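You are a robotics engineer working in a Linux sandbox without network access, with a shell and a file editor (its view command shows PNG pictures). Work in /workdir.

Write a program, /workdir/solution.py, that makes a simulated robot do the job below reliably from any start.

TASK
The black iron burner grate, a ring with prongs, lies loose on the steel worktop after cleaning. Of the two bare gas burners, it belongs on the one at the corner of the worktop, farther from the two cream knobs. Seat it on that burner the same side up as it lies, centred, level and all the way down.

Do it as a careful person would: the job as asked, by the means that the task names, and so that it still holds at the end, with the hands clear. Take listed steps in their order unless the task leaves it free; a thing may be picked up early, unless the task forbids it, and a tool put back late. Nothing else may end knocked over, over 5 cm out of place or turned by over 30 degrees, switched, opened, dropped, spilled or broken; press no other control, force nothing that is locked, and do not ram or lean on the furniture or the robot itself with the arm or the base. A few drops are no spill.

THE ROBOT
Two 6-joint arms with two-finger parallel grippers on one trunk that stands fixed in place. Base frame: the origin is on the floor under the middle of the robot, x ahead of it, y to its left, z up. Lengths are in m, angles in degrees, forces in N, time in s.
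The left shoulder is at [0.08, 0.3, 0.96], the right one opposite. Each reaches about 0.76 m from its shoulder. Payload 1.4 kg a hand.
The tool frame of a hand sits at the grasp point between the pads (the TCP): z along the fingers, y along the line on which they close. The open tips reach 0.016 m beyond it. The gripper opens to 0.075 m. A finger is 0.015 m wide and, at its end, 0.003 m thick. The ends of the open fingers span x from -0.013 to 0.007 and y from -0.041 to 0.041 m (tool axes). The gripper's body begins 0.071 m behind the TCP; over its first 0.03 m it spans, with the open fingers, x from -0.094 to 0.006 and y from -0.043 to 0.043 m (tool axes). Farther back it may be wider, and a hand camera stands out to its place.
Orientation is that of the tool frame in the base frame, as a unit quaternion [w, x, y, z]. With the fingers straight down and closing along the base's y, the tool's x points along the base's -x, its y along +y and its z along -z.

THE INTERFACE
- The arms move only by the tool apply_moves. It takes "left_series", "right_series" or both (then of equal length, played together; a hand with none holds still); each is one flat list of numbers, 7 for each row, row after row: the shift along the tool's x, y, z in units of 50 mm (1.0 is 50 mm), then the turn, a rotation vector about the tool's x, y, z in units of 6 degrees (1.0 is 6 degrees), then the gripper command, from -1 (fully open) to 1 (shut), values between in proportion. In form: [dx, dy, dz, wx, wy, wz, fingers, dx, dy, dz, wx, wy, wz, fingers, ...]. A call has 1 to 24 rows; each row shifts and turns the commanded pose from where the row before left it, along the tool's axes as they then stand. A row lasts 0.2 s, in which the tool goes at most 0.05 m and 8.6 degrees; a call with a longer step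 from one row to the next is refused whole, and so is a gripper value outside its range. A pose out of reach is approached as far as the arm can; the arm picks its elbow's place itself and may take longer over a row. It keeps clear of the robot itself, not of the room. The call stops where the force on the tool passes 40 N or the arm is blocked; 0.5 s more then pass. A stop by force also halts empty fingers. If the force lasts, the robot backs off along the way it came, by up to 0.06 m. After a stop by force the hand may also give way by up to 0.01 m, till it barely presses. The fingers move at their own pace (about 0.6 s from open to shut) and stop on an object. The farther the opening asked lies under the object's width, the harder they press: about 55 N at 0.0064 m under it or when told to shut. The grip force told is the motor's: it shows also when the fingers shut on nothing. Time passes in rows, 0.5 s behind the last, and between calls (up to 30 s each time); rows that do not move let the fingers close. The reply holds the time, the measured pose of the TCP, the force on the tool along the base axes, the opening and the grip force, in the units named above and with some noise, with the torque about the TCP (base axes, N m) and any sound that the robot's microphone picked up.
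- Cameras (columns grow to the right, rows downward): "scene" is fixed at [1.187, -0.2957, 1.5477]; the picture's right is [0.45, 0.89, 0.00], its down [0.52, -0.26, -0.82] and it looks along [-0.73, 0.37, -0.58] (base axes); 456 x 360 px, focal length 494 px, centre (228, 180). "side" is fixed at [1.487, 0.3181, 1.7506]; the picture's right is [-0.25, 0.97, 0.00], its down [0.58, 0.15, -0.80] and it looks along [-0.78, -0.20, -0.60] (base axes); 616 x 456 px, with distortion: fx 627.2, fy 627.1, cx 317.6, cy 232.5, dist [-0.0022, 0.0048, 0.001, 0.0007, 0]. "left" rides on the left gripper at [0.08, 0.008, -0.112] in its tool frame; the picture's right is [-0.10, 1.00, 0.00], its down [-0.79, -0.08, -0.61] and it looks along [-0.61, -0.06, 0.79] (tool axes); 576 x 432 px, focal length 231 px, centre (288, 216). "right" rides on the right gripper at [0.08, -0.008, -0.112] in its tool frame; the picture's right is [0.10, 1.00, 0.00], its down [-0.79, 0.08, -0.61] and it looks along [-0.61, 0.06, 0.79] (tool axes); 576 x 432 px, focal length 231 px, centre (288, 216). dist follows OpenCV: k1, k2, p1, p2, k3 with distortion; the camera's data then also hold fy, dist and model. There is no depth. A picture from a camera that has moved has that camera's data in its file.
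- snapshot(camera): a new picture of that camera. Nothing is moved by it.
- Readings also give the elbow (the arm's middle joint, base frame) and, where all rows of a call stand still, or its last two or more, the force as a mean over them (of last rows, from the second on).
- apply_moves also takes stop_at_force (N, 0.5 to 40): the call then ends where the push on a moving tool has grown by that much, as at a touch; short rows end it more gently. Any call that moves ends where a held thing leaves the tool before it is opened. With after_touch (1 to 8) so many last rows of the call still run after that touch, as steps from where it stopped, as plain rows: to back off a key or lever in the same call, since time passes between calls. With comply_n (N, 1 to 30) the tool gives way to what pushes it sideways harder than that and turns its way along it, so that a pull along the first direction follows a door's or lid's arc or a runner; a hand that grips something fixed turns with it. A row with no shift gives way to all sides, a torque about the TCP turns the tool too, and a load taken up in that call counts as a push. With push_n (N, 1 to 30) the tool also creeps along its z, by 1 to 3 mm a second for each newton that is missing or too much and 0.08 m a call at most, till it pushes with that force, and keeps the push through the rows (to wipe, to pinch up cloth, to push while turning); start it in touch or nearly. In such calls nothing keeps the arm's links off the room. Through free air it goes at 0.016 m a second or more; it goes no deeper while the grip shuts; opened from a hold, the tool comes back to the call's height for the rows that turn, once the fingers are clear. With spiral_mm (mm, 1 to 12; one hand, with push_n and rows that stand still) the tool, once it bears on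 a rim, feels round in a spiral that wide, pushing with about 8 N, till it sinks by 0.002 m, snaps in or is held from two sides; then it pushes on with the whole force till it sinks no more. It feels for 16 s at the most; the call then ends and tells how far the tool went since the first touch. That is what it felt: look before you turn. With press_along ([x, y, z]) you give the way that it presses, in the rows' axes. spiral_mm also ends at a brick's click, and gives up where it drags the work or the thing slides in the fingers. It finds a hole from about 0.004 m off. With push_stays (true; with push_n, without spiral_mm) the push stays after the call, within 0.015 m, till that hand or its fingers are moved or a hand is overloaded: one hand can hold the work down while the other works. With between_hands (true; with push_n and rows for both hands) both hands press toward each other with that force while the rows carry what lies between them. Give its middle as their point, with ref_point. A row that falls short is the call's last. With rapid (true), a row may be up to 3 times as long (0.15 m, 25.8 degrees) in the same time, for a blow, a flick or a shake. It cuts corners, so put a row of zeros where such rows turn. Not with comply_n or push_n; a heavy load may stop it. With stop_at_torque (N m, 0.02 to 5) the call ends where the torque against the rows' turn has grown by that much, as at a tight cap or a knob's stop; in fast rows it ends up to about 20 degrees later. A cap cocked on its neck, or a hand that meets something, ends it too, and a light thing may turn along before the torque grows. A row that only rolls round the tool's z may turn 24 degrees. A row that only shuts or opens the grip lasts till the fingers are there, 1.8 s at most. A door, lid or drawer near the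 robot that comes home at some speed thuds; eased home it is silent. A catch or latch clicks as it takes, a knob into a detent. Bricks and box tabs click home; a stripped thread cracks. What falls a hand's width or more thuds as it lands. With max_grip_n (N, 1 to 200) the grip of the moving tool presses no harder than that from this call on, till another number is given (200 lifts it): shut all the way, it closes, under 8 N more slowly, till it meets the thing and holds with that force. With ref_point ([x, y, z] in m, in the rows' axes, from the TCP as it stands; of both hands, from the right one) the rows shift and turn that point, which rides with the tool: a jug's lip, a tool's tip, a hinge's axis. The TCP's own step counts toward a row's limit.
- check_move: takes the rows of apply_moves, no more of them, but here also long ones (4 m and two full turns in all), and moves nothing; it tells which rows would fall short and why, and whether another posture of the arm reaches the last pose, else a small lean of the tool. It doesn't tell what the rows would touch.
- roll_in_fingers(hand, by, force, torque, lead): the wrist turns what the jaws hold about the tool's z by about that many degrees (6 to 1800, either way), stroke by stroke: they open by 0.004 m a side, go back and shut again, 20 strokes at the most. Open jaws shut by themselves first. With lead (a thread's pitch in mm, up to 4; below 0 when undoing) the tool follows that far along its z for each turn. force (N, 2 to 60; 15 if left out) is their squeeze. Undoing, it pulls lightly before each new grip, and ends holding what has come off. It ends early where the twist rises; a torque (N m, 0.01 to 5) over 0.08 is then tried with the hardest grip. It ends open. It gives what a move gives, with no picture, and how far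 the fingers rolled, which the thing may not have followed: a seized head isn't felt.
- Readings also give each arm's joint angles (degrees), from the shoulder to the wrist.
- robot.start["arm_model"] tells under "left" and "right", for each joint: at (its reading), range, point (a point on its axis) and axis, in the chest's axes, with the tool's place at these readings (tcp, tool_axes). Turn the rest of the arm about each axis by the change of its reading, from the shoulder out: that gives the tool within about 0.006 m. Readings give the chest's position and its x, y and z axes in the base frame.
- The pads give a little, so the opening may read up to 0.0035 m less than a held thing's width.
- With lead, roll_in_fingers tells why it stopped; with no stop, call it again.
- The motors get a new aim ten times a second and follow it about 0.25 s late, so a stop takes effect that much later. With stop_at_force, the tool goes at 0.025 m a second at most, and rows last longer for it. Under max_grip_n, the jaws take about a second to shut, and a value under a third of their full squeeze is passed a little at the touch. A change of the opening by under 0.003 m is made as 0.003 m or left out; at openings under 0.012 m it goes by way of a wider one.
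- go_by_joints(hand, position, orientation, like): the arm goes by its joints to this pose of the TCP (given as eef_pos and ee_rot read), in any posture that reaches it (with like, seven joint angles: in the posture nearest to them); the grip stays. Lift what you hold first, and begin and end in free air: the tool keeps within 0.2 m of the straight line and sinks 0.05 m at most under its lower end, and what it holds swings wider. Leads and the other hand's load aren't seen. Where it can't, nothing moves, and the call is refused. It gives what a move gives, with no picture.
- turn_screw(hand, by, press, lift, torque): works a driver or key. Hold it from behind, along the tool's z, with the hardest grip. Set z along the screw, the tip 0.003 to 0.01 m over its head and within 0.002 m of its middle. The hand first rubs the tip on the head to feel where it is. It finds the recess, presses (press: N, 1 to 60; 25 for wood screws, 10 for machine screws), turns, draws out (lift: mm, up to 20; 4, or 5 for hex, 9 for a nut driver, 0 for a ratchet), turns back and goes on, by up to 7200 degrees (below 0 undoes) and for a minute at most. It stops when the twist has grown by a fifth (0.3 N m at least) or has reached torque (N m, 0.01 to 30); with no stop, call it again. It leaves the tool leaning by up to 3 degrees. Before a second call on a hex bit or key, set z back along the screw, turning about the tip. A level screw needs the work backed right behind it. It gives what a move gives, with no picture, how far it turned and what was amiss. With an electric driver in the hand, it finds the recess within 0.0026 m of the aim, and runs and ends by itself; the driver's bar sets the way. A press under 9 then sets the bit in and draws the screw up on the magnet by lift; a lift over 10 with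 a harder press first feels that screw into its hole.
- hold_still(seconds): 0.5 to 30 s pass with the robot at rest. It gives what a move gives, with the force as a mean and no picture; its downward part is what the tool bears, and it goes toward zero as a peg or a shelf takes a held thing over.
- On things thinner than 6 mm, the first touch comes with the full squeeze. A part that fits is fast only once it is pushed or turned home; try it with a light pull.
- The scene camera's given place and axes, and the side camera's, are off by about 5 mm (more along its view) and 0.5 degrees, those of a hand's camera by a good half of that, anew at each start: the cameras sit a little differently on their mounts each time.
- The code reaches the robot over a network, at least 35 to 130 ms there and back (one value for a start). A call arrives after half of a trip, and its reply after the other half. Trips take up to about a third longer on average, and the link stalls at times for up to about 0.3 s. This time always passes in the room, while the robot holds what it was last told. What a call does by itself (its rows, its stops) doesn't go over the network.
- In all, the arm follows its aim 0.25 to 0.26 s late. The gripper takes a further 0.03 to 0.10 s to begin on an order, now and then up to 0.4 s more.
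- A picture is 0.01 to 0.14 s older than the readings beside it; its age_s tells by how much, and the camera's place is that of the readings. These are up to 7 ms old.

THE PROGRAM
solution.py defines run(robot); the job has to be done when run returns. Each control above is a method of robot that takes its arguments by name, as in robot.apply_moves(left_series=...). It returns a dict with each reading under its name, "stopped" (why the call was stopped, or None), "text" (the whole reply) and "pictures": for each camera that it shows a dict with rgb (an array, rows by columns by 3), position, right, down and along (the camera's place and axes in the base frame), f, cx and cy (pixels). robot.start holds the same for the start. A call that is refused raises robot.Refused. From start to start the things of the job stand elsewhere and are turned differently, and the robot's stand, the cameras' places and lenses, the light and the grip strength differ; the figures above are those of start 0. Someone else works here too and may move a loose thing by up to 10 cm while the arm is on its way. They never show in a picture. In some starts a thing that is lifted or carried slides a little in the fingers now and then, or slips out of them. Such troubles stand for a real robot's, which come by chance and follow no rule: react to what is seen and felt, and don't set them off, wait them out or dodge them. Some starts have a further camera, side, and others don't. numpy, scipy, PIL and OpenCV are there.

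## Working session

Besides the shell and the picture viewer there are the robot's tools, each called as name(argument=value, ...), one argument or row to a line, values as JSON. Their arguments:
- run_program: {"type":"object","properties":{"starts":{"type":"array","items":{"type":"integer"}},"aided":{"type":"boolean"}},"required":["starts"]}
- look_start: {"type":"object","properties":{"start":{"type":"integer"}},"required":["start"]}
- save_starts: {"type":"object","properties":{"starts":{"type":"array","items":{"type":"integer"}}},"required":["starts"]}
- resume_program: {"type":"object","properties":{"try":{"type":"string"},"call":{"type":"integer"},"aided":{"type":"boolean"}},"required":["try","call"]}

Start 0 reads:
time: 0.0
left_eef_pos: [0.3938, 0.3001, 0.891]
left_ee_rot: [-0.006, 0.005, 1.0, 0.004]
left_contact_force: [-0.9, 0.4, -0.1]
left_ft_torque: [-0.03, 0.0, 0.01]
left_grip_width: 0.0751
left_grasp_force: 0.0
left_joint angles: [0.3, 26.4, 0.0, 92.5, 61.8, 90.5, -0.3]
left_elbow: [0.1971, 0.299, 1.1969]
right_eef_pos: [0.3983, -0.2979, 0.8856]
right_ee_rot: [0.004, -0.005, 1.0, 0.003]
right_contact_force: [0.6, 0.8, 1.2]
right_ft_torque: [0.0, 0.02, -0.01]
right_grip_width: 0.0751
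right_grasp_force: 0.1
right_joint angles: [0.3, 26.6, 0.0, 93.2, 59.7, 89.7, -0.3]
right_elbow: [0.198, -0.299, 1.1962]
chest position: [0.0, 0.0002, 0.9601]
chest axes: [[1.0, 0.0, 0.0], [0.0, 1.0, 0.0], [0.0, 0.0, 1.0]]
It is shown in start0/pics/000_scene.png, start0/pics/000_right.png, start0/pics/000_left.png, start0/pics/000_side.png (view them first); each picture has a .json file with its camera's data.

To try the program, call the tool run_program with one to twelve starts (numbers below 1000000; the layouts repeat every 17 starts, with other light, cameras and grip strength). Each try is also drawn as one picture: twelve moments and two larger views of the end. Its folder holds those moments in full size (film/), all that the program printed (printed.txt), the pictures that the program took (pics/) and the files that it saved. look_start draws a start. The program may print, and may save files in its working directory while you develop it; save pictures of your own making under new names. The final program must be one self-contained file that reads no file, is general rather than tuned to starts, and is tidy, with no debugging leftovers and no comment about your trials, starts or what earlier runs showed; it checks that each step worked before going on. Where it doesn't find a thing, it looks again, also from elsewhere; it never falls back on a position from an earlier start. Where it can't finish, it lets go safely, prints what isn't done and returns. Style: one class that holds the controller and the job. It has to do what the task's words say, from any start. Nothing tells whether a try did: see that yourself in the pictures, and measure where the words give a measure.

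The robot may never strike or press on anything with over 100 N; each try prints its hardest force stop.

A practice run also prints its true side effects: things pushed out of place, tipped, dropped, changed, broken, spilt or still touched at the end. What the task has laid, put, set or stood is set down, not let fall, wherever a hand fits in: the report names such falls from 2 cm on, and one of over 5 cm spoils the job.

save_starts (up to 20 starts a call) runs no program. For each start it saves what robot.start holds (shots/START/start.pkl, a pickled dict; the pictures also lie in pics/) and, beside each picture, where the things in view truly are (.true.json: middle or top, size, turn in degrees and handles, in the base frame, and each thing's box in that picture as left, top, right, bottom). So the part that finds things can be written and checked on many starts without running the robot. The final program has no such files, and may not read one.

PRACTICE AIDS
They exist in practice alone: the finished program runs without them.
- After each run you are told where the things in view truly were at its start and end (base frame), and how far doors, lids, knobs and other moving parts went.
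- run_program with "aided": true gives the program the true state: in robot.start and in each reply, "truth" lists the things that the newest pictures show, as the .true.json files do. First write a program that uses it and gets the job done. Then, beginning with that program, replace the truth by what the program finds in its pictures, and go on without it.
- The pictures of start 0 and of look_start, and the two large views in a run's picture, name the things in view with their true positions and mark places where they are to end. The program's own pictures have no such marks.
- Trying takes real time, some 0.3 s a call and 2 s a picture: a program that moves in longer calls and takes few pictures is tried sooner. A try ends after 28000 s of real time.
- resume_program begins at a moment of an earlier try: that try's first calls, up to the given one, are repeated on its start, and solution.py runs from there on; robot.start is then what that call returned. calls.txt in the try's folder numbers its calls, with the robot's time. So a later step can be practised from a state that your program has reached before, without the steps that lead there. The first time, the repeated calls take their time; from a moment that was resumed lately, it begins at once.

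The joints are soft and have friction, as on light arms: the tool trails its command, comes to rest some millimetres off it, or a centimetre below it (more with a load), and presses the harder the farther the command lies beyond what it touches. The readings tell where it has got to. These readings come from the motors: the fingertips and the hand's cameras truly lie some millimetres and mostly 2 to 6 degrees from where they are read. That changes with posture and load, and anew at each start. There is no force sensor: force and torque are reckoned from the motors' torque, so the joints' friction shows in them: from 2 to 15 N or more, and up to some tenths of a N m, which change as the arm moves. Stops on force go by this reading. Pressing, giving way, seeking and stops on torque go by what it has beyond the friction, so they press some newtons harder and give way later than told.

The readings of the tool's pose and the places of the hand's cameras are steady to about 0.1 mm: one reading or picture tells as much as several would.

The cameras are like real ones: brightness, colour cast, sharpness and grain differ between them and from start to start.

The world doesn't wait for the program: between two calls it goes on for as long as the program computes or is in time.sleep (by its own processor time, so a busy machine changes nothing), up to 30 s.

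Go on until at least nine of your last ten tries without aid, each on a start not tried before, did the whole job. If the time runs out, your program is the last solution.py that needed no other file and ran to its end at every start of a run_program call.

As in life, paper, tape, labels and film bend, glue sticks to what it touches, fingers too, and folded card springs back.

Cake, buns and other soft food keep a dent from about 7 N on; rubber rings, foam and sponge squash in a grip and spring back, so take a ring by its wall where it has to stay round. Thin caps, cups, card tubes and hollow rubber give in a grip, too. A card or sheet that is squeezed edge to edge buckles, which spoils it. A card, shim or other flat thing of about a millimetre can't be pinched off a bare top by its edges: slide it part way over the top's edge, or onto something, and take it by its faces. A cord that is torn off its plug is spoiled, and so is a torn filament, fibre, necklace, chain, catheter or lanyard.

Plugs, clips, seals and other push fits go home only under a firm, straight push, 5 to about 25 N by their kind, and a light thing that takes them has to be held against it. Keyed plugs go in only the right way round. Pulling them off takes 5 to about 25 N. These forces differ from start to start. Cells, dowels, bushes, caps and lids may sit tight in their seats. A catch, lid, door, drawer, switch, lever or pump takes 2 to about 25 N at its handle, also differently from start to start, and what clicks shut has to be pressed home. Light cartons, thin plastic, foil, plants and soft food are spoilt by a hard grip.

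```bash
cd /workdir; ls -laR . | head -60; for f in start0/pics/*.json; do echo $f; cat $f; echo; done; nproc; python3 -c "import cv2, scipy, numpy; print(cv2.__version__, scipy.__version__, numpy.__version__)"
```

```text
.:
total 16
drwxr-xr-x  4 agent agent 4096 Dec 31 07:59 .
drwxr-xr-x 22 root  root  4096 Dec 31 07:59 ..
drwxr-xr-x  2 agent agent 4096 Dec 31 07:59 pics
drwxr-xr-x  3 agent agent 4096 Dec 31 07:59 start0

./pics:
total 8
drwxr-xr-x 2 agent agent 4096 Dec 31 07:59 .
drwxr-xr-x 4 agent agent 4096 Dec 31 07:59 ..

./start0:
total 12
drwxr-xr-x 3 agent agent 4096 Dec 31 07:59 .
drwxr-xr-x 4 agent agent 4096 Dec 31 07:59 ..
drwxr-xr-x 2 agent agent 4096 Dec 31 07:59 pics

./start0/pics:
total 1348
drwxr-xr-x 2 agent agent   4096 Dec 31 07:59 .
drwxr-xr-x 3 agent agent   4096 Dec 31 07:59 ..
-rw-r--r-- 1 agent agent    196 Jan  1  1970 000_left.json
-rw-r--r-- 1 agent agent 328214 Jan  1  1970 000_left.png
-rw-r--r-- 1 agent agent    199 Jan  1  1970 000_right.json
-rw-r--r-- 1 agent agent 379157 Jan  1  1970 000_right.png
-rw-r--r-- 1 agent agent    197 Jan  1  1970 000_scene.json
-rw-r--r-- 1 agent agent 232023 Jan  1  1970 000_scene.png
-rw-r--r-- 1 agent agent    273 Jan  1  1970 000_side.json
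-rw-r--r-- 1 agent agent 409021 Jan  1  1970 000_side.png
start0/pics/000_left.json
{"position": [0.3152, 0.3071, 1.0036], "right": [0.1091, 0.994, 0.0072], "down": [0.7931, -0.0914, 0.6022], "along": [0.5993, -0.06, -0.7983], "f": 231.4, "cx": 288.0, "cy": 216.0, "age_s": 0.051}
start0/pics/000_right.json
{"position": [0.3183, -0.3067, 0.9961], "right": [-0.1066, 0.9943, 0.0047], "down": [0.7817, 0.0809, 0.6184], "along": [0.6145, 0.0696, -0.7859], "f": 231.4, "cx": 288.0, "cy": 216.0, "age_s": 0.043}
start0/pics/000_scene.json
{"position": [1.187, -0.2957, 1.5477], "right": [0.4505, 0.8928, 0.0], "down": [0.5164, -0.2606, -0.8158], "along": [-0.7283, 0.3675, -0.5784], "f": 494.5, "cx": 228.0, "cy": 180.0, "age_s": 0.028}
start0/pics/000_side.json
{"position": [1.487, 0.3181, 1.7506], "right": [-0.249, 0.9685, 0.0], "down": [0.5764, 0.1482, -0.8037], "along": [-0.7784, -0.2001, -0.5951], "f": 627.2, "cx": 317.6, "cy": 232.5, "fy": 627.1, "dist": [-0.0022, 0.0048, 0.001, 0.0007, 0], "model": "radial", "age_s": 0.022}
2
4.12.0 1.16.1 2.3.5
```

View /workdir/start0/pics/000_scene.png

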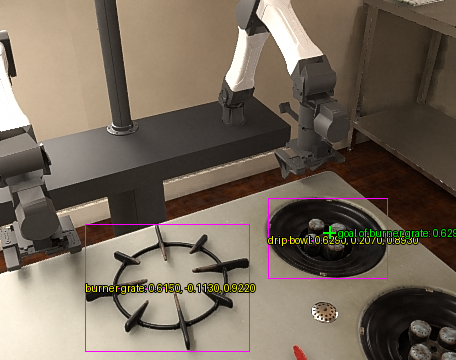

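View /workdir/start0/pics/000_right.png

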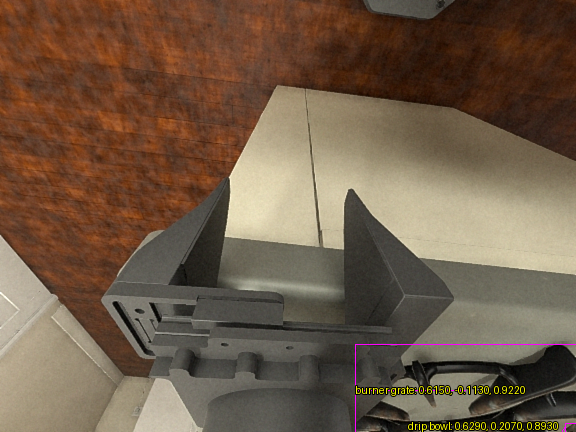

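View /workdir/start0/pics/000_left.png

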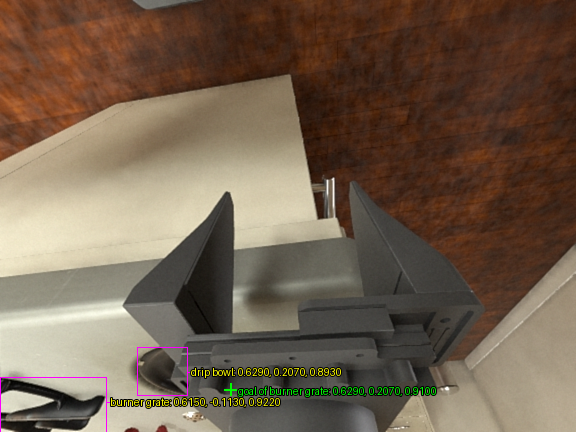

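View /workdir/start0/pics/000_side.png

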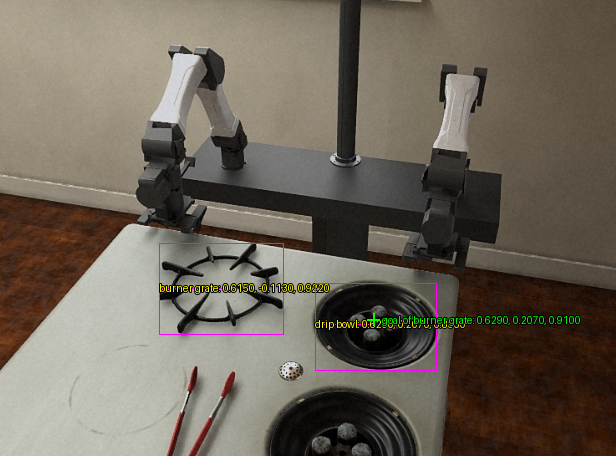

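save_starts(
  starts=[0,1,2,3,4,5,6,7,8,9,10,11,12,13,14,15,16,17,18,19],
)

```text
shots/0: start.pkl, pics/000_scene.true.json, pics/000_right.true.json, pics/000_left.true.json, pics/000_side.true.json
shots/1: start.pkl, pics/000_scene.true.json, pics/000_right.true.json, pics/000_left.true.json, pics/000_side.true.json
shots/2: start.pkl, pics/000_scene.true.json, pics/000_right.true.json, pics/000_left.true.json, pics/000_side.true.json
shots/3: start.pkl, pics/000_scene.true.json, pics/000_right.true.json, pics/000_left.true.json, pics/000_side.true.json
shots/4: start.pkl, pics/000_scene.true.json, pics/000_right.true.json, pics/000_left.true.json, pics/000_side.true.json
shots/5: start.pkl, pics/000_scene.true.json, pics/000_right.true.json, pics/000_left.true.json, pics/000_side.true.json
shots/6: start.pkl, pics/000_scene.true.json, pics/000_right.true.json, pics/000_left.true.json, pics/000_side.true.json
shots/7: start.pkl, pics/000_scene.true.json, pics/000_right.true.json, pics/000_left.true.json, pics/000_side.true.json
shots/8: start.pkl, pics/000_scene.true.json, pics/000_right.true.json, pics/000_left.true.json, pics/000_side.true.json
shots/9: start.pkl, pics/000_scene.true.json, pics/000_right.true.json, pics/000_left.true.json, pics/000_side.true.json
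shots/10: start.pkl, pics/000_scene.true.json, pics/000_right.true.json, pics/000_left.true.json, pics/000_side.true.json
shots/11: start.pkl, pics/000_scene.true.json, pics/000_right.true.json, pics/000_left.true.json, pics/000_side.true.json
shots/12: start.pkl, pics/000_scene.true.json, pics/000_right.true.json, pics/000_left.true.json, pics/000_side.true.json
shots/13: start.pkl, pics/000_scene.true.json, pics/000_right.true.json, pics/000_left.true.json, pics/000_side.true.json
shots/14: start.pkl, pics/000_scene.true.json, pics/000_right.true.json, pics/000_left.true.json, pics/000_side.true.json
shots/15: start.pkl, pics/000_scene.true.json, pics/000_right.true.json, pics/000_left.true.json, pics/000_side.true.json
shots/16: start.pkl, pics/000_scene.true.json, pics/000_right.true.json, pics/000_left.true.json, pics/000_side.true.json
shots/17: start.pkl, pics/000_scene.true.json, pics/000_right.true.json, pics/000_left.true.json, pics/000_side.true.json
shots/18: start.pkl, pics/000_scene.true.json, pics/000_right.true.json, pics/000_left.true.json, pics/000_side.true.json
shots/19: start.pkl, pics/000_scene.true.json, pics/000_right.true.json, pics/000_left.true.json, pics/000_side.true.json
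```

```bash
cd /workdir; ls shots/0 shots/0/pics; cat shots/0/pics/000_scene.true.json; echo; cat shots/0/pics/000_side.true.json; echo; python3 -c "
import pickle
s=pickle.load(open('shots/0/start.pkl','rb'))
for k,v in s.items():
    if k!='pictures': print(k, repr(v))
for k,v in s['pictures'].items(): print(k,{a:(b if a!='rgb' else (b.shape,b.dtype)) for a,b in v.items()})
"
```

```text
shots/0:
pics
start.pkl

shots/0/pics:
000_left.json
000_left.png
000_left.true.json
000_right.json
000_right.png
000_right.true.json
000_scene.json
000_scene.png
000_scene.true.json
000_side.json
000_side.png
000_side.true.json
{"time_s": 0.0, "things": [{"name": "burner grate", "centre": [0.615, -0.113, 0.922], "size": [0.242, 0.242, 0.024], "yaw": -146.0, "tilt": 0, "foot_top_z": [0.91, 0.933], "box": [85, 224, 249, 351]}, {"name": "right burner's grate seat", "top": [0.629, 0.207, 0.91], "size": [0.04, 0.04], "yaw": -180.0}, {"name": "drip bowl", "centre": [0.629, 0.207, 0.893], "size": [0.228, 0.228, 0.025], "yaw": -180.0, "tilt": 0, "foot_top_z": [0.881, 0.906], "box": [268, 198, 387, 278]}]}
{"time_s": 0.0, "things": [{"name": "burner grate", "centre": [0.615, -0.113, 0.922], "size": [0.242, 0.242, 0.024], "yaw": -146.0, "tilt": 0, "foot_top_z": [0.91, 0.933], "box": [159, 243, 283, 334]}, {"name": "right burner's grate seat", "top": [0.629, 0.207, 0.91], "size": [0.04, 0.04], "yaw": -180.0}, {"name": "drip bowl", "centre": [0.629, 0.207, 0.893], "size": [0.228, 0.228, 0.025], "yaw": -180.0, "tilt": 0, "foot_top_z": [0.881, 0.906], "box": [315, 283, 436, 370]}]}
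stopped None
text 'time: 0.0\nleft_eef_pos: [0.3938, 0.3001, 0.891]\nleft_ee_rot: [-0.006, 0.005, 1.0, 0.004]\nleft_contact_force: [-0.9, 0.4, -0.1]\nleft_ft_torque: [-0.03, 0.0, 0.01]\nleft_grip_width: 0.0751\nleft_grasp_force: 0.0\nleft_joint angles: [0.3, 26.4, 0.0, 92.5, 61.8, 90.5, -0.3]\nleft_elbow: [0.1971, 0.299, 1.1969]\nright_eef_pos: [0.3983, -0.2979, 0.8856]\nright_ee_rot: [0.004, -0.005, 1.0, 0.003]\nright_contact_force: [0.6, 0.8, 1.2]\nright_ft_torque: [0.0, 0.02, -0.01]\nright_grip_width: 0.0751\nright_grasp_force: 0.1\nright_joint angles: [0.3, 26.6, 0.0, 93.2, 59.7, 89.7, -0.3]\nright_elbow: [0.198, -0.299, 1.1962]\nchest position: [0.0, 0.0002, 0.9601]\nchest axes: [[1.0, 0.0, 0.0], [0.0, 1.0, 0.0], [0.0, 0.0, 1.0]]'
time 0.0
left_eef_pos [0.3938, 0.3001, 0.891]
left_ee_rot [-0.006, 0.005, 1.0, 0.004]
left_contact_force [-0.9, 0.4, -0.1]
left_ft_torque [-0.03, 0.0, 0.01]
left_grip_width 0.0751
left_grasp_force 0.0
left_joint angles [0.3, 26.4, 0.0, 92.5, 61.8, 90.5, -0.3]
left_elbow [0.1971, 0.299, 1.1969]
right_eef_pos [0.3983, -0.2979, 0.8856]
right_ee_rot [0.004, -0.005, 1.0, 0.003]
right_contact_force [0.6, 0.8, 1.2]
right_ft_torque [0.0, 0.02, -0.01]
right_grip_width 0.0751
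right_grasp_force 0.1
right_joint angles [0.3, 26.6, 0.0, 93.2, 59.7, 89.7, -0.3]
right_elbow [0.198, -0.299, 1.1962]
chest position [0.0, 0.0002, 0.9601]
chest axes [[1.0, 0.0, 0.0], [0.0, 1.0, 0.0], [0.0, 0.0, 1.0]]
arm_model {'left': {'at': [0.29, 26.36, 0.0, 92.52, 61.82, 90.49, -0.33], 'range': [[-148.0, 173.0], [-88.0, 118.0], [0.0, 0.0], [2.0, 175.0], [-88.0, 88.0], [2.0, 178.0], [-118.0, 118.0]], 'point': [[0.06, 0.3, -0.0409], [0.08, 0.2999, 0.0], [0.08, 0.2999, 0.0], [0.1972, 0.2993, 0.2365], [0.4407, 0.2981, 0.1708], [0.4793, 0.2979, 0.0963], [0.4394, 0.2984, 0.0615]], 'axis': [[0.0, 0.0, -1.0], [0.005, 1.0, 0.0], [0.0, 0.0, 0.0], [0.005, 1.0, 0.0], [0.005, 1.0, 0.0], [0.9999, -0.005, -0.0121], [0.0121, -0.0087, 0.9999]], 'slides': [False, False, False, False, False, False, False], 'tcp': [0.3938, 0.3, -0.069], 'tool_axes': [[-0.9999, 0.0108, 0.0122], [0.0109, 0.9999, 0.0085], [-0.0121, 0.0087, -0.9999]]}, 'right': {'at': [0.27, 26.61, 0.0, 93.24, 59.74, 89.7, -0.3], 'range': [[-148.0, 173.0], [-88.0, 118.0], [0.0, 0.0], [2.0, 175.0], [-88.0, 88.0], [2.0, 178.0], [-118.0, 118.0]], 'point': [[0.06, -0.3, -0.0409], [0.08, -0.2999, 0.0], [0.08, -0.2999, 0.0], [0.1982, -0.2993, 0.236], [0.4406, -0.2982, 0.1662], [0.4806, -0.298, 0.0924], [0.4414, -0.298, 0.0569]], 'axis': [[0.0, 0.0, 1.0], [-0.0047, 1.0, 0.0], [0.0, 0.0, 0.0], [-0.0047, 1.0, 0.0], [-0.0047, 1.0, 0.0], [-1.0, -0.0047, -0.0072], [0.0071, 0.0052, -1.0]], 'slides': [False, False, False, False, False, False, False], 'tcp': [0.3983, -0.2978, -0.0744], 'tool_axes': [[-0.9999, -0.01, -0.0072], [-0.01, 0.9999, 0.0051], [0.0071, 0.0052, -1.0]]}}
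scene {'position': array([ 1.187 , -0.2957,  1.5477]), 'right': array([0.4505, 0.8928, 0.    ]), 'down': array([ 0.5164, -0.2606, -0.8158]), 'along': array([-0.7283,  0.3675, -0.5784]), 'f': 494.5, 'cx': 228.0, 'cy': 180.0, 'age_s': 0.028, 'rgb': ((360, 456, 3), dtype('uint8'))}
right {'position': array([ 0.3183, -0.3067,  0.9961]), 'right': array([-0.1066,  0.9943,  0.0047]), 'down': array([0.7817, 0.0809, 0.6184]), 'along': array([ 0.6145,  0.0696, -0.7859]), 'f': 231.4, 'cx': 288.0, 'cy': 216.0, 'age_s': 0.043, 'rgb': ((432, 576, 3), dtype('uint8'))}
left {'position': array([0.3152, 0.3071, 1.0036]), 'right': array([0.1091, 0.994 , 0.0072]), 'down': array([ 0.7931, -0.0914,  0.6022]), 'along': array([ 0.5993, -0.06  , -0.7983]), 'f': 231.4, 'cx': 288.0, 'cy': 216.0, 'age_s': 0.051, 'rgb': ((432, 576, 3), dtype('uint8'))}
side {'position': array([1.487 , 0.3181, 1.7506]), 'right': array([-0.249 ,  0.9685,  0.    ]), 'down': array([ 0.5764,  0.1482, -0.8037]), 'along': array([-0.7784, -0.2001, -0.5951]), 'f': 627.2, 'cx': 317.6, 'cy': 232.5, 'fy': 627.1, 'dist': array([-0.0022,  0.0048,  0.001 ,  0.0007,  0.    ]), 'model': 'radial', 'age_s': 0.022, 'rgb': ((456, 616, 3), dtype('uint8'))}
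```

```bash
cd /workdir; mkdir -p my; cat > montage.py <<'E'
import pickle, json, numpy as np, cv2
for cam in ['scene','side']:
    ims=[]
    for i in range(20):
        s=pickle.load(open(f'shots/{i}/start.pkl','rb'))
        p=s['pictures'].get(cam)
        im=np.array(p['rgb'])[:,:,::-1].copy() if p else np.zeros((360,456,3),np.uint8)
        if p: print(i,cam,im.shape,p['position'],p['along'],p['f'],p.get('dist'))
        im=cv2.resize(im,(456,350)); cv2.putText(im,str(i),(5,25),0,1,(0,255,0),2); ims.append(im)
    cv2.imwrite(f'my/m_{cam}.png',np.vstack([np.hstack(ims[r*4:r*4+4]) for r in range(5)]))
for i in range(20):
    print(i, open(f'shots/{i}/pics/000_scene.true.json').read().replace('\n','').replace(' ',''))
E
python3 montage.py
```

```text
0 scene (360, 456, 3) [ 1.187  -0.2957  1.5477] [-0.7283  0.3675 -0.5784] 494.5 None
1 scene (360, 456, 3) [ 0.0942 -0.3857  1.6988] [ 0.4644  0.4104 -0.7848] 409.4 None
2 scene (360, 456, 3) [0.1625 0.5114 1.5869] [ 0.3816 -0.5824 -0.7178] 384.4 None
3 scene (360, 456, 3) [1.1599 0.7732 1.6462] [-0.6007 -0.596  -0.5328] 494.5 None
4 scene (360, 456, 3) [0.2808 0.5383 1.6762] [ 0.2159 -0.5878 -0.7797] 389.5 None
5 scene (360, 456, 3) [1.4045 0.6883 1.663 ] [-0.6871 -0.5269 -0.5003] 494.5 None
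6 scene (360, 456, 3) [ 0.9764 -0.5871  1.5647] [-0.5324  0.6062 -0.5908] 494.5 None
7 scene (360, 456, 3) [0.0949 0.6125 1.9629] [ 0.3239 -0.489  -0.8099] 494.5 None
8 scene (360, 456, 3) [0.2905 0.5554 1.6165] [ 0.2172 -0.6245 -0.7502] 380.2 None
9 scene (360, 456, 3) [0.1663 0.4104 1.6731] [ 0.4426 -0.5526 -0.7062] 494.5 None
10 scene (360, 456, 3) [ 0.2285 -0.4091  1.7188] [ 0.2999  0.44   -0.8464] 403.0 None
11 scene (360, 456, 3) [ 0.1508 -0.4195  1.6732] [ 0.439   0.5091 -0.7403] 494.5 None
12 scene (360, 456, 3) [1.2435 0.7305 1.6357] [-0.6574 -0.5504 -0.5147] 494.5 None
13 scene (360, 456, 3) [0.2064 0.5629 1.5675] [ 0.3258 -0.6453 -0.6909] 371.0 None
14 scene (360, 456, 3) [0.5119 0.5907 1.679 ] [ 0.1108 -0.6959 -0.7096] 494.5 None
15 scene (360, 456, 3) [0.1798 0.5304 1.5805] [ 0.4151 -0.5871 -0.695 ] 362.1 None
16 scene (360, 456, 3) [0.073  0.5609 1.9801] [ 0.3469 -0.4374 -0.8297] 494.5 None
17 scene (360, 456, 3) [0.1641 0.8348 2.3422] [ 0.2217 -0.4915 -0.8422] 494.5 None
18 scene (360, 456, 3) [1.5575 0.2142 1.6355] [-0.8481 -0.178  -0.4991] 494.5 None
19 scene (360, 456, 3) [0.171  0.3545 1.7086] [ 0.444  -0.4949 -0.7469] 494.5 None
0 side (456, 616, 3) [1.487  0.3181 1.7506] [-0.7784 -0.2001 -0.5951] 627.2 [-0.0022  0.0048  0.001   0.0007  0.    ]
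1 side (456, 616, 3) [0.1202 0.4813 1.5908] [ 0.4107 -0.5793 -0.7041] 462.7 [-0.0022  0.0048  0.001   0.0007  0.    ]
2 side (456, 616, 3) [ 0.9146 -0.5096  1.5872] [-0.4896  0.5973 -0.6352] 627.2 [-0.0022  0.0048  0.001   0.0007  0.    ]
3 side (456, 616, 3) [0.4505 0.703  1.4709] [ 0.0681 -0.8496 -0.523 ] 627.2 [-0.0022  0.0048  0.001   0.0007  0.    ]
4 side (456, 616, 3) [ 1.1638 -0.0049  1.5827] [-0.7705 -0.0509 -0.6354] 627.2 [-0.0022  0.0048  0.001   0.0007  0.    ]
5 side (456, 616, 3) [ 1.308  -0.3635  1.4922] [-0.8054  0.2897 -0.5172] 627.2 [-0.0022  0.0048  0.001   0.0007  0.    ]
6 side (456, 616, 3) [-0.118  -1.1121  2.0056] [ 0.3876  0.6757 -0.627 ] 627.2 [-0.0022  0.0048  0.001   0.0007  0.    ]
7 side (456, 616, 3) [ 0.2563 -0.4503  1.6948] [ 0.3018  0.5858 -0.7522] 627.2 [-0.0022  0.0048  0.001   0.0007  0.    ]
8 side (456, 616, 3) [-0.2859  0.8254  2.1275] [ 0.4701 -0.521  -0.7124] 627.2 [-0.0022  0.0048  0.001   0.0007  0.    ]
9 side (456, 616, 3) [1.508  0.3553 1.6434] [-0.824  -0.2439 -0.5113] 627.2 [-0.0022  0.0048  0.001   0.0007  0.    ]
10 side (456, 616, 3) [ 0.8881 -0.6087  1.4929] [-0.4925  0.6672 -0.5588] 627.2 [-0.0022  0.0048  0.001   0.0007  0.    ]
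11 side (456, 616, 3) [ 1.0998 -0.2368  1.6733] [-0.6451  0.2242 -0.7305] 627.2 [-0.0022  0.0048  0.001   0.0007  0.    ]
12 side (456, 616, 3) [0.1931 0.3293 1.7347] [ 0.4156 -0.4358 -0.7984] 627.2 [-0.0022  0.0048  0.001   0.0007  0.    ]
13 side (456, 616, 3) [ 0.8802 -0.5513  1.6159] [-0.43    0.6176 -0.6585] 627.2 [-0.0022  0.0048  0.001   0.0007  0.    ]
14 side (456, 616, 3) [ 0.0567 -0.8167  1.7969] [ 0.3878  0.6495 -0.654 ] 627.2 [-0.0022  0.0048  0.001   0.0007  0.    ]
15 side (456, 616, 3) [ 0.2914 -0.6264  1.5805] [ 0.3013  0.6698 -0.6786] 462.3 [-0.0022  0.0048  0.001   0.0007  0.    ]
16 side (456, 616, 3) [ 1.0245 -0.23    1.7079] [-0.5886  0.2676 -0.7628] 627.2 [-0.0022  0.0048  0.001   0.0007  0.    ]
17 side (456, 616, 3) [0.205  0.3235 1.739 ] [ 0.428  -0.3965 -0.8122] 627.2 [-0.0022  0.0048  0.001   0.0007  0.    ]
18 side (456, 616, 3) [ 0.1435 -0.6721  1.4681] [ 0.4126  0.7104 -0.5701] 482.6 [-0.0022  0.0048  0.001   0.0007  0.    ]
19 side (456, 616, 3) [1.0802 0.0089 1.6831] [-0.6462 -0.044  -0.7619] 627.2 [-0.0022  0.0048  0.001   0.0007  0.    ]
0 {"time_s":0.0,"things":[{"name":"burnergrate","centre":[0.615,-0.113,0.922],"size":[0.242,0.242,0.024],"yaw":-146.0,"tilt":0,"foot_top_z":[0.91,0.933],"box":[85,224,249,351]},{"name":"rightburner'sgrateseat","top":[0.629,0.207,0.91],"size":[0.04,0.04],"yaw":-180.0},{"name":"dripbowl","centre":[0.629,0.207,0.893],"size":[0.228,0.228,0.025],"yaw":-180.0,"tilt":0,"foot_top_z":[0.881,0.906],"box":[268,198,387,278]}]}
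1 {"time_s":0.0,"things":[{"name":"burnergrate","centre":[0.595,-0.207,0.922],"size":[0.242,0.242,0.024],"yaw":61.0,"tilt":0,"foot_top_z":[0.91,0.933],"box":[260,178,383,273]},{"name":"rightburner'sgrateseat","top":[0.629,0.107,0.91],"size":[0.04,0.04],"yaw":-180.0},{"name":"oventemperaturedial","centre":[0.611,0.22,0.726],"handles":[[0.611,0.223,0.726]],"moves":"turns","axis":[0.0,-1.0,0.0],"pivot":[0.611,0.209,0.726],"now":0.0,"shut_open":[0.0,260.0]},{"name":"dripbowl","centre":[0.629,0.107,0.893],"size":[0.228,0.228,0.025],"yaw":-180.0,"tilt":0,"foot_top_z":[0.881,0.906],"box":[181,122,268,187]}]}
2 {"time_s":0.0,"things":[{"name":"burnergrate","centre":[0.6,-0.106,0.922],"size":[0.242,0.242,0.024],"yaw":3.0,"tilt":0,"foot_top_z":[0.91,0.933],"box":[163,114,270,189]},{"name":"rightburner'sgrateseat","top":[0.629,0.107,0.91],"size":[0.04,0.04],"yaw":-180.0},{"name":"oventemperaturedial","centre":[0.611,0.22,0.726],"handles":[[0.611,0.223,0.726]],"moves":"turns","axis":[0.0,-1.0,0.0],"pivot":[0.611,0.209,0.726],"now":0.0,"shut_open":[0.0,260.0]},{"name":"dripbowl","centre":[0.629,0.107,0.893],"size":[0.228,0.228,0.025],"yaw":-180.0,"tilt":0,"foot_top_z":[0.881,0.906],"box":[107,166,205,226]}]}
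3 {"time_s":0.0,"things":[{"name":"burnergrate","centre":[0.572,-0.08,0.922],"size":[0.242,0.242,0.024],"yaw":-176.0,"tilt":0,"foot_top_z":[0.91,0.933],"box":[98,177,211,248]},{"name":"rightburner'sgrateseat","top":[0.629,0.157,0.91],"size":[0.04,0.04],"yaw":-180.0},{"name":"oventemperaturedial","centre":[0.611,0.27,0.726],"handles":[[0.611,0.273,0.726]],"moves":"turns","axis":[0.0,-1.0,0.0],"pivot":[0.611,0.259,0.726],"now":0.0,"shut_open":[0.0,260.0],"box":[235,338,254,359]},{"name":"dripbowl","centre":[0.629,0.157,0.893],"size":[0.228,0.228,0.025],"yaw":-180.0,"tilt":0,"foot_top_z":[0.881,0.906],"box":[150,236,254,309]}]}
4 {"time_s":0.0,"things":[{"name":"burnergrate","centre":[0.558,-0.156,0.922],"size":[0.242,0.242,0.024],"yaw":96.0,"tilt":0,"foot_top_z":[0.91,0.933],"box":[175,102,267,172]},{"name":"rightburner'sgrateseat","top":[0.629,0.107,0.91],"size":[0.04,0.04],"yaw":-180.0},{"name":"oventemperaturedial","centre":[0.611,0.22,0.726],"handles":[[0.611,0.223,0.726]],"moves":"turns","axis":[0.0,-1.0,0.0],"pivot":[0.611,0.209,0.726],"now":0.0,"shut_open":[0.0,260.0],"box":[143,280,158,288]},{"name":"dripbowl","centre":[0.629,0.107,0.893],"size":[0.228,0.228,0.025],"yaw":-180.0,"tilt":0,"foot_top_z":[0.881,0.906],"box":[108,169,204,247]}]}
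5 {"time_s":0.0,"things":[{"name":"burnergrate","centre":[0.678,-0.224,0.922],"size":[0.242,0.242,0.024],"yaw":-165.0,"tilt":0,"foot_top_z":[0.91,0.933],"box":[75,178,179,237]},{"name":"rightburner'sgrateseat","top":[0.679,0.107,0.91],"size":[0.04,0.04],"yaw":-180.0},{"name":"oventemperaturedial","centre":[0.661,0.22,0.726],"handles":[[0.661,0.223,0.726]],"moves":"turns","axis":[0.0,-1.0,0.0],"pivot":[0.661,0.209,0.726],"now":0.0,"shut_open":[0.0,260.0],"box":[257,318,273,337]},{"name":"dripbowl","centre":[0.679,0.107,0.893],"size":[0.228,0.228,0.025],"yaw":-180.0,"tilt":0,"foot_top_z":[0.881,0.906],"box":[176,228,272,290]}]}
6 {"time_s":0.0,"things":[{"name":"burnergrate","centre":[0.628,-0.179,0.922],"size":[0.242,0.242,0.024],"yaw":158.0,"tilt":0,"foot_top_z":[0.91,0.933],"box":[157,241,322,360]},{"name":"rightburner'sgrateseat","top":[0.629,0.107,0.91],"size":[0.04,0.04],"yaw":-180.0},{"name":"oventemperaturedial","centre":[0.611,0.22,0.726],"handles":[[0.611,0.223,0.726]],"moves":"turns","axis":[0.0,-1.0,0.0],"pivot":[0.611,0.209,0.726],"now":0.0,"shut_open":[0.0,260.0]},{"name":"dripbowl","centre":[0.629,0.107,0.893],"size":[0.228,0.228,0.025],"yaw":-180.0,"tilt":0,"foot_top_z":[0.881,0.906],"box":[272,186,387,263]}]}
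7 {"time_s":0.0,"things":[{"name":"burnergrate","centre":[0.582,-0.121,0.922],"size":[0.242,0.242,0.024],"yaw":111.0,"tilt":0,"foot_top_z":[0.91,0.933],"box":[182,106,271,176]},{"name":"rightburner'sgrateseat","top":[0.629,0.157,0.91],"size":[0.04,0.04],"yaw":-180.0},{"name":"oventemperaturedial","centre":[0.611,0.27,0.726],"handles":[[0.611,0.273,0.726]],"moves":"turns","axis":[0.0,-1.0,0.0],"pivot":[0.611,0.259,0.726],"now":0.0,"shut_open":[0.0,260.0],"box":[130,268,146,281]},{"name":"dripbowl","centre":[0.629,0.157,0.893],"size":[0.228,0.228,0.025],"yaw":-180.0,"tilt":0,"foot_top_z":[0.881,0.906],"box":[106,170,196,239]}]}
8 {"time_s":0.0,"things":[{"name":"burnergrate","centre":[0.562,-0.128,0.922],"size":[0.242,0.242,0.024],"yaw":-11.0,"tilt":0,"foot_top_z":[0.91,0.933],"box":[160,116,265,193]},{"name":"rightburner'sgrateseat","top":[0.629,0.107,0.91],"size":[0.04,0.04],"yaw":-180.0},{"name":"oventemperaturedial","centre":[0.611,0.22,0.726],"handles":[[0.611,0.223,0.726]],"moves":"turns","axis":[0.0,-1.0,0.0],"pivot":[0.611,0.209,0.726],"now":0.0,"shut_open":[0.0,260.0],"box":[140,295,158,304]},{"name":"dripbowl","centre":[0.629,0.107,0.893],"size":[0.228,0.228,0.025],"yaw":-180.0,"tilt":0,"foot_top_z":[0.881,0.906],"box":[102,180,201,258]}]}
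9 {"time_s":0.0,"things":[{"name":"burnergrate","centre":[0.596,-0.1,0.922],"size":[0.242,0.242,0.024],"yaw":17.0,"tilt":0,"foot_top_z":[0.91,0.933],"box":[150,163,280,265]},{"name":"rightburner'sgrateseat","top":[0.629,0.107,0.91],"size":[0.04,0.04],"yaw":-180.0},{"name":"oventemperaturedial","centre":[0.611,0.22,0.726],"handles":[[0.611,0.223,0.726]],"moves":"turns","axis":[0.0,-1.0,0.0],"pivot":[0.611,0.209,0.726],"now":0.0,"shut_open":[0.0,260.0]},{"name":"dripbowl","centre":[0.629,0.107,0.893],"size":[0.228,0.228,0.025],"yaw":-180.0,"tilt":0,"foot_top_z":[0.881,0.906],"box":[69,226,195,332]}]}
10 {"time_s":0.0,"things":[{"name":"burnergrate","centre":[0.576,-0.171,0.922],"size":[0.242,0.242,0.024],"yaw":-77.0,"tilt":0,"foot_top_z":[0.91,0.933],"box":[230,166,360,262]},{"name":"rightburner'sgrateseat","top":[0.629,0.057,0.91],"size":[0.04,0.04],"yaw":-180.0},{"name":"dripbowl","centre":[0.629,0.057,0.893],"size":[0.228,0.228,0.025],"yaw":-180.0,"tilt":0,"foot_top_z":[0.881,0.906],"box":[207,110,299,185]}]}
11 {"time_s":0.0,"things":[{"name":"burnergrate","centre":[0.608,-0.162,0.922],"size":[0.242,0.242,0.024],"yaw":117.0,"tilt":0,"foot_top_z":[0.91,0.933],"box":[253,197,394,298]},{"name":"rightburner'sgrateseat","top":[0.629,0.057,0.91],"size":[0.04,0.04],"yaw":-180.0},{"name":"oventemperaturedial","centre":[0.611,0.17,0.726],"handles":[[0.611,0.173,0.726]],"moves":"turns","axis":[0.0,-1.0,0.0],"pivot":[0.611,0.159,0.726],"now":0.0,"shut_open":[0.0,260.0]},{"name":"dripbowl","centre":[0.629,0.057,0.893],"size":[0.228,0.228,0.025],"yaw":-180.0,"tilt":0,"foot_top_z":[0.881,0.906],"box":[195,147,306,231]}]}
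12 {"time_s":0.0,"things":[{"name":"burnergrate","centre":[0.572,-0.093,0.922],"size":[0.242,0.242,0.024],"yaw":-148.0,"tilt":0,"foot_top_z":[0.91,0.933],"box":[95,178,195,236]},{"name":"rightburner'sgrateseat","top":[0.629,0.157,0.91],"size":[0.04,0.04],"yaw":-180.0},{"name":"oventemperaturedial","centre":[0.611,0.27,0.726],"handles":[[0.611,0.273,0.726]],"moves":"turns","axis":[0.0,-1.0,0.0],"pivot":[0.611,0.259,0.726],"now":0.0,"shut_open":[0.0,260.0],"box":[241,329,258,349]},{"name":"dripbowl","centre":[0.629,0.157,0.893],"size":[0.228,0.228,0.025],"yaw":-180.0,"tilt":0,"foot_top_z":[0.881,0.906],"box":[154,231,258,301]}]}
13 {"time_s":0.0,"things":[{"name":"burnergrate","centre":[0.595,-0.159,0.922],"size":[0.242,0.242,0.024],"yaw":-32.0,"tilt":0,"foot_top_z":[0.91,0.933],"box":[172,112,270,178]},{"name":"rightburner'sgrateseat","top":[0.629,0.057,0.91],"size":[0.04,0.04],"yaw":-180.0},{"name":"dripbowl","centre":[0.629,0.057,0.893],"size":[0.228,0.228,0.025],"yaw":-180.0,"tilt":0,"foot_top_z":[0.881,0.906],"box":[120,160,213,224]}]}
14 {"time_s":0.0,"things":[{"name":"burnergrate","centre":[0.675,-0.17,0.922],"size":[0.242,0.242,0.024],"yaw":-151.0,"tilt":0,"foot_top_z":[0.91,0.933],"box":[158,133,275,220]},{"name":"rightburner'sgrateseat","top":[0.679,0.157,0.91],"size":[0.04,0.04],"yaw":-180.0},{"name":"oventemperaturedial","centre":[0.661,0.27,0.726],"handles":[[0.661,0.273,0.726]],"moves":"turns","axis":[0.0,-1.0,0.0],"pivot":[0.661,0.259,0.726],"now":0.0,"shut_open":[0.0,260.0]},{"name":"dripbowl","centre":[0.679,0.157,0.893],"size":[0.228,0.228,0.025],"yaw":-180.0,"tilt":0,"foot_top_z":[0.881,0.906],"box":[114,254,243,360]}]}
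15 {"time_s":0.0,"things":[{"name":"burnergrate","centre":[0.686,-0.162,0.922],"size":[0.242,0.242,0.024],"yaw":-117.0,"tilt":0,"foot_top_z":[0.91,0.933],"box":[178,113,270,174]},{"name":"rightburner'sgrateseat","top":[0.679,0.157,0.91],"size":[0.04,0.04],"yaw":-180.0},{"name":"oventemperaturedial","centre":[0.661,0.27,0.726],"handles":[[0.661,0.273,0.726]],"moves":"turns","axis":[0.0,-1.0,0.0],"pivot":[0.661,0.259,0.726],"now":0.0,"shut_open":[0.0,260.0],"box":[127,279,144,294]},{"name":"dripbowl","centre":[0.679,0.157,0.893],"size":[0.228,0.228,0.025],"yaw":-180.0,"tilt":0,"foot_top_z":[0.881,0.906],"box":[103,179,196,247]}]}
16 {"time_s":0.0,"things":[{"name":"burnergrate","centre":[0.598,-0.068,0.922],"size":[0.242,0.242,0.024],"yaw":47.0,"tilt":0,"foot_top_z":[0.91,0.933],"box":[173,116,262,189]},{"name":"rightburner'sgrateseat","top":[0.629,0.157,0.91],"size":[0.04,0.04],"yaw":-180.0},{"name":"oventemperaturedial","centre":[0.611,0.27,0.726],"handles":[[0.611,0.273,0.726]],"moves":"turns","axis":[0.0,-1.0,0.0],"pivot":[0.611,0.259,0.726],"now":0.0,"shut_open":[0.0,260.0],"box":[130,264,143,276]},{"name":"dripbowl","centre":[0.629,0.157,0.893],"size":[0.228,0.228,0.025],"yaw":-180.0,"tilt":0,"foot_top_z":[0.881,0.906],"box":[108,167,198,234]}]}
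17 {"time_s":0.0,"things":[{"name":"burnergrate","centre":[0.615,-0.113,0.922],"size":[0.242,0.242,0.024],"yaw":-146.0,"tilt":0,"foot_top_z":[0.91,0.933],"box":[188,117,255,172]},{"name":"rightburner'sgrateseat","top":[0.629,0.207,0.91],"size":[0.04,0.04],"yaw":-180.0},{"name":"dripbowl","centre":[0.629,0.207,0.893],"size":[0.228,0.228,0.025],"yaw":-180.0,"tilt":0,"foot_top_z":[0.881,0.906],"box":[143,187,212,248]},{"name":"oventemperaturedial","centre":[0.611,0.32,0.726],"handles":[[0.611,0.323,0.726]],"moves":"turns","axis":[0.0,-1.0,0.0],"pivot":[0.611,0.309,0.726],"now":0.0,"shut_open":[0.0,260.0],"box":[165,263,178,274]}]}
18 {"time_s":0.0,"things":[{"name":"burnergrate","centre":[0.595,-0.207,0.922],"size":[0.242,0.242,0.024],"yaw":61.0,"tilt":0,"foot_top_z":[0.91,0.933],"box":[89,192,203,262]},{"name":"rightburner'sgrateseat","top":[0.629,0.107,0.91],"size":[0.04,0.04],"yaw":-180.0},{"name":"oventemperaturedial","centre":[0.611,0.22,0.726],"handles":[[0.611,0.223,0.726]],"moves":"turns","axis":[0.0,-1.0,0.0],"pivot":[0.611,0.209,0.726],"now":0.0,"shut_open":[0.0,260.0]},{"name":"dripbowl","centre":[0.629,0.107,0.893],"size":[0.228,0.228,0.025],"yaw":-180.0,"tilt":0,"foot_top_z":[0.881,0.906],"box":[220,225,317,286]}]}
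19 {"time_s":0.0,"things":[{"name":"burnergrate","centre":[0.6,-0.106,0.922],"size":[0.242,0.242,0.024],"yaw":3.0,"tilt":0,"foot_top_z":[0.91,0.933],"box":[151,157,292,271]},{"name":"rightburner'sgrateseat","top":[0.629,0.107,0.91],"size":[0.04,0.04],"yaw":-180.0},{"name":"oventemperaturedial","centre":[0.611,0.22,0.726],"handles":[[0.611,0.223,0.726]],"moves":"turns","axis":[0.0,-1.0,0.0],"pivot":[0.611,0.209,0.726],"now":0.0,"shut_open":[0.0,260.0]},{"name":"dripbowl","centre":[0.629,0.107,0.893],"size":[0.228,0.228,0.025],"yaw":-180.0,"tilt":0,"foot_top_z":[0.881,0.906],"box":[71,224,196,333]}]}
```

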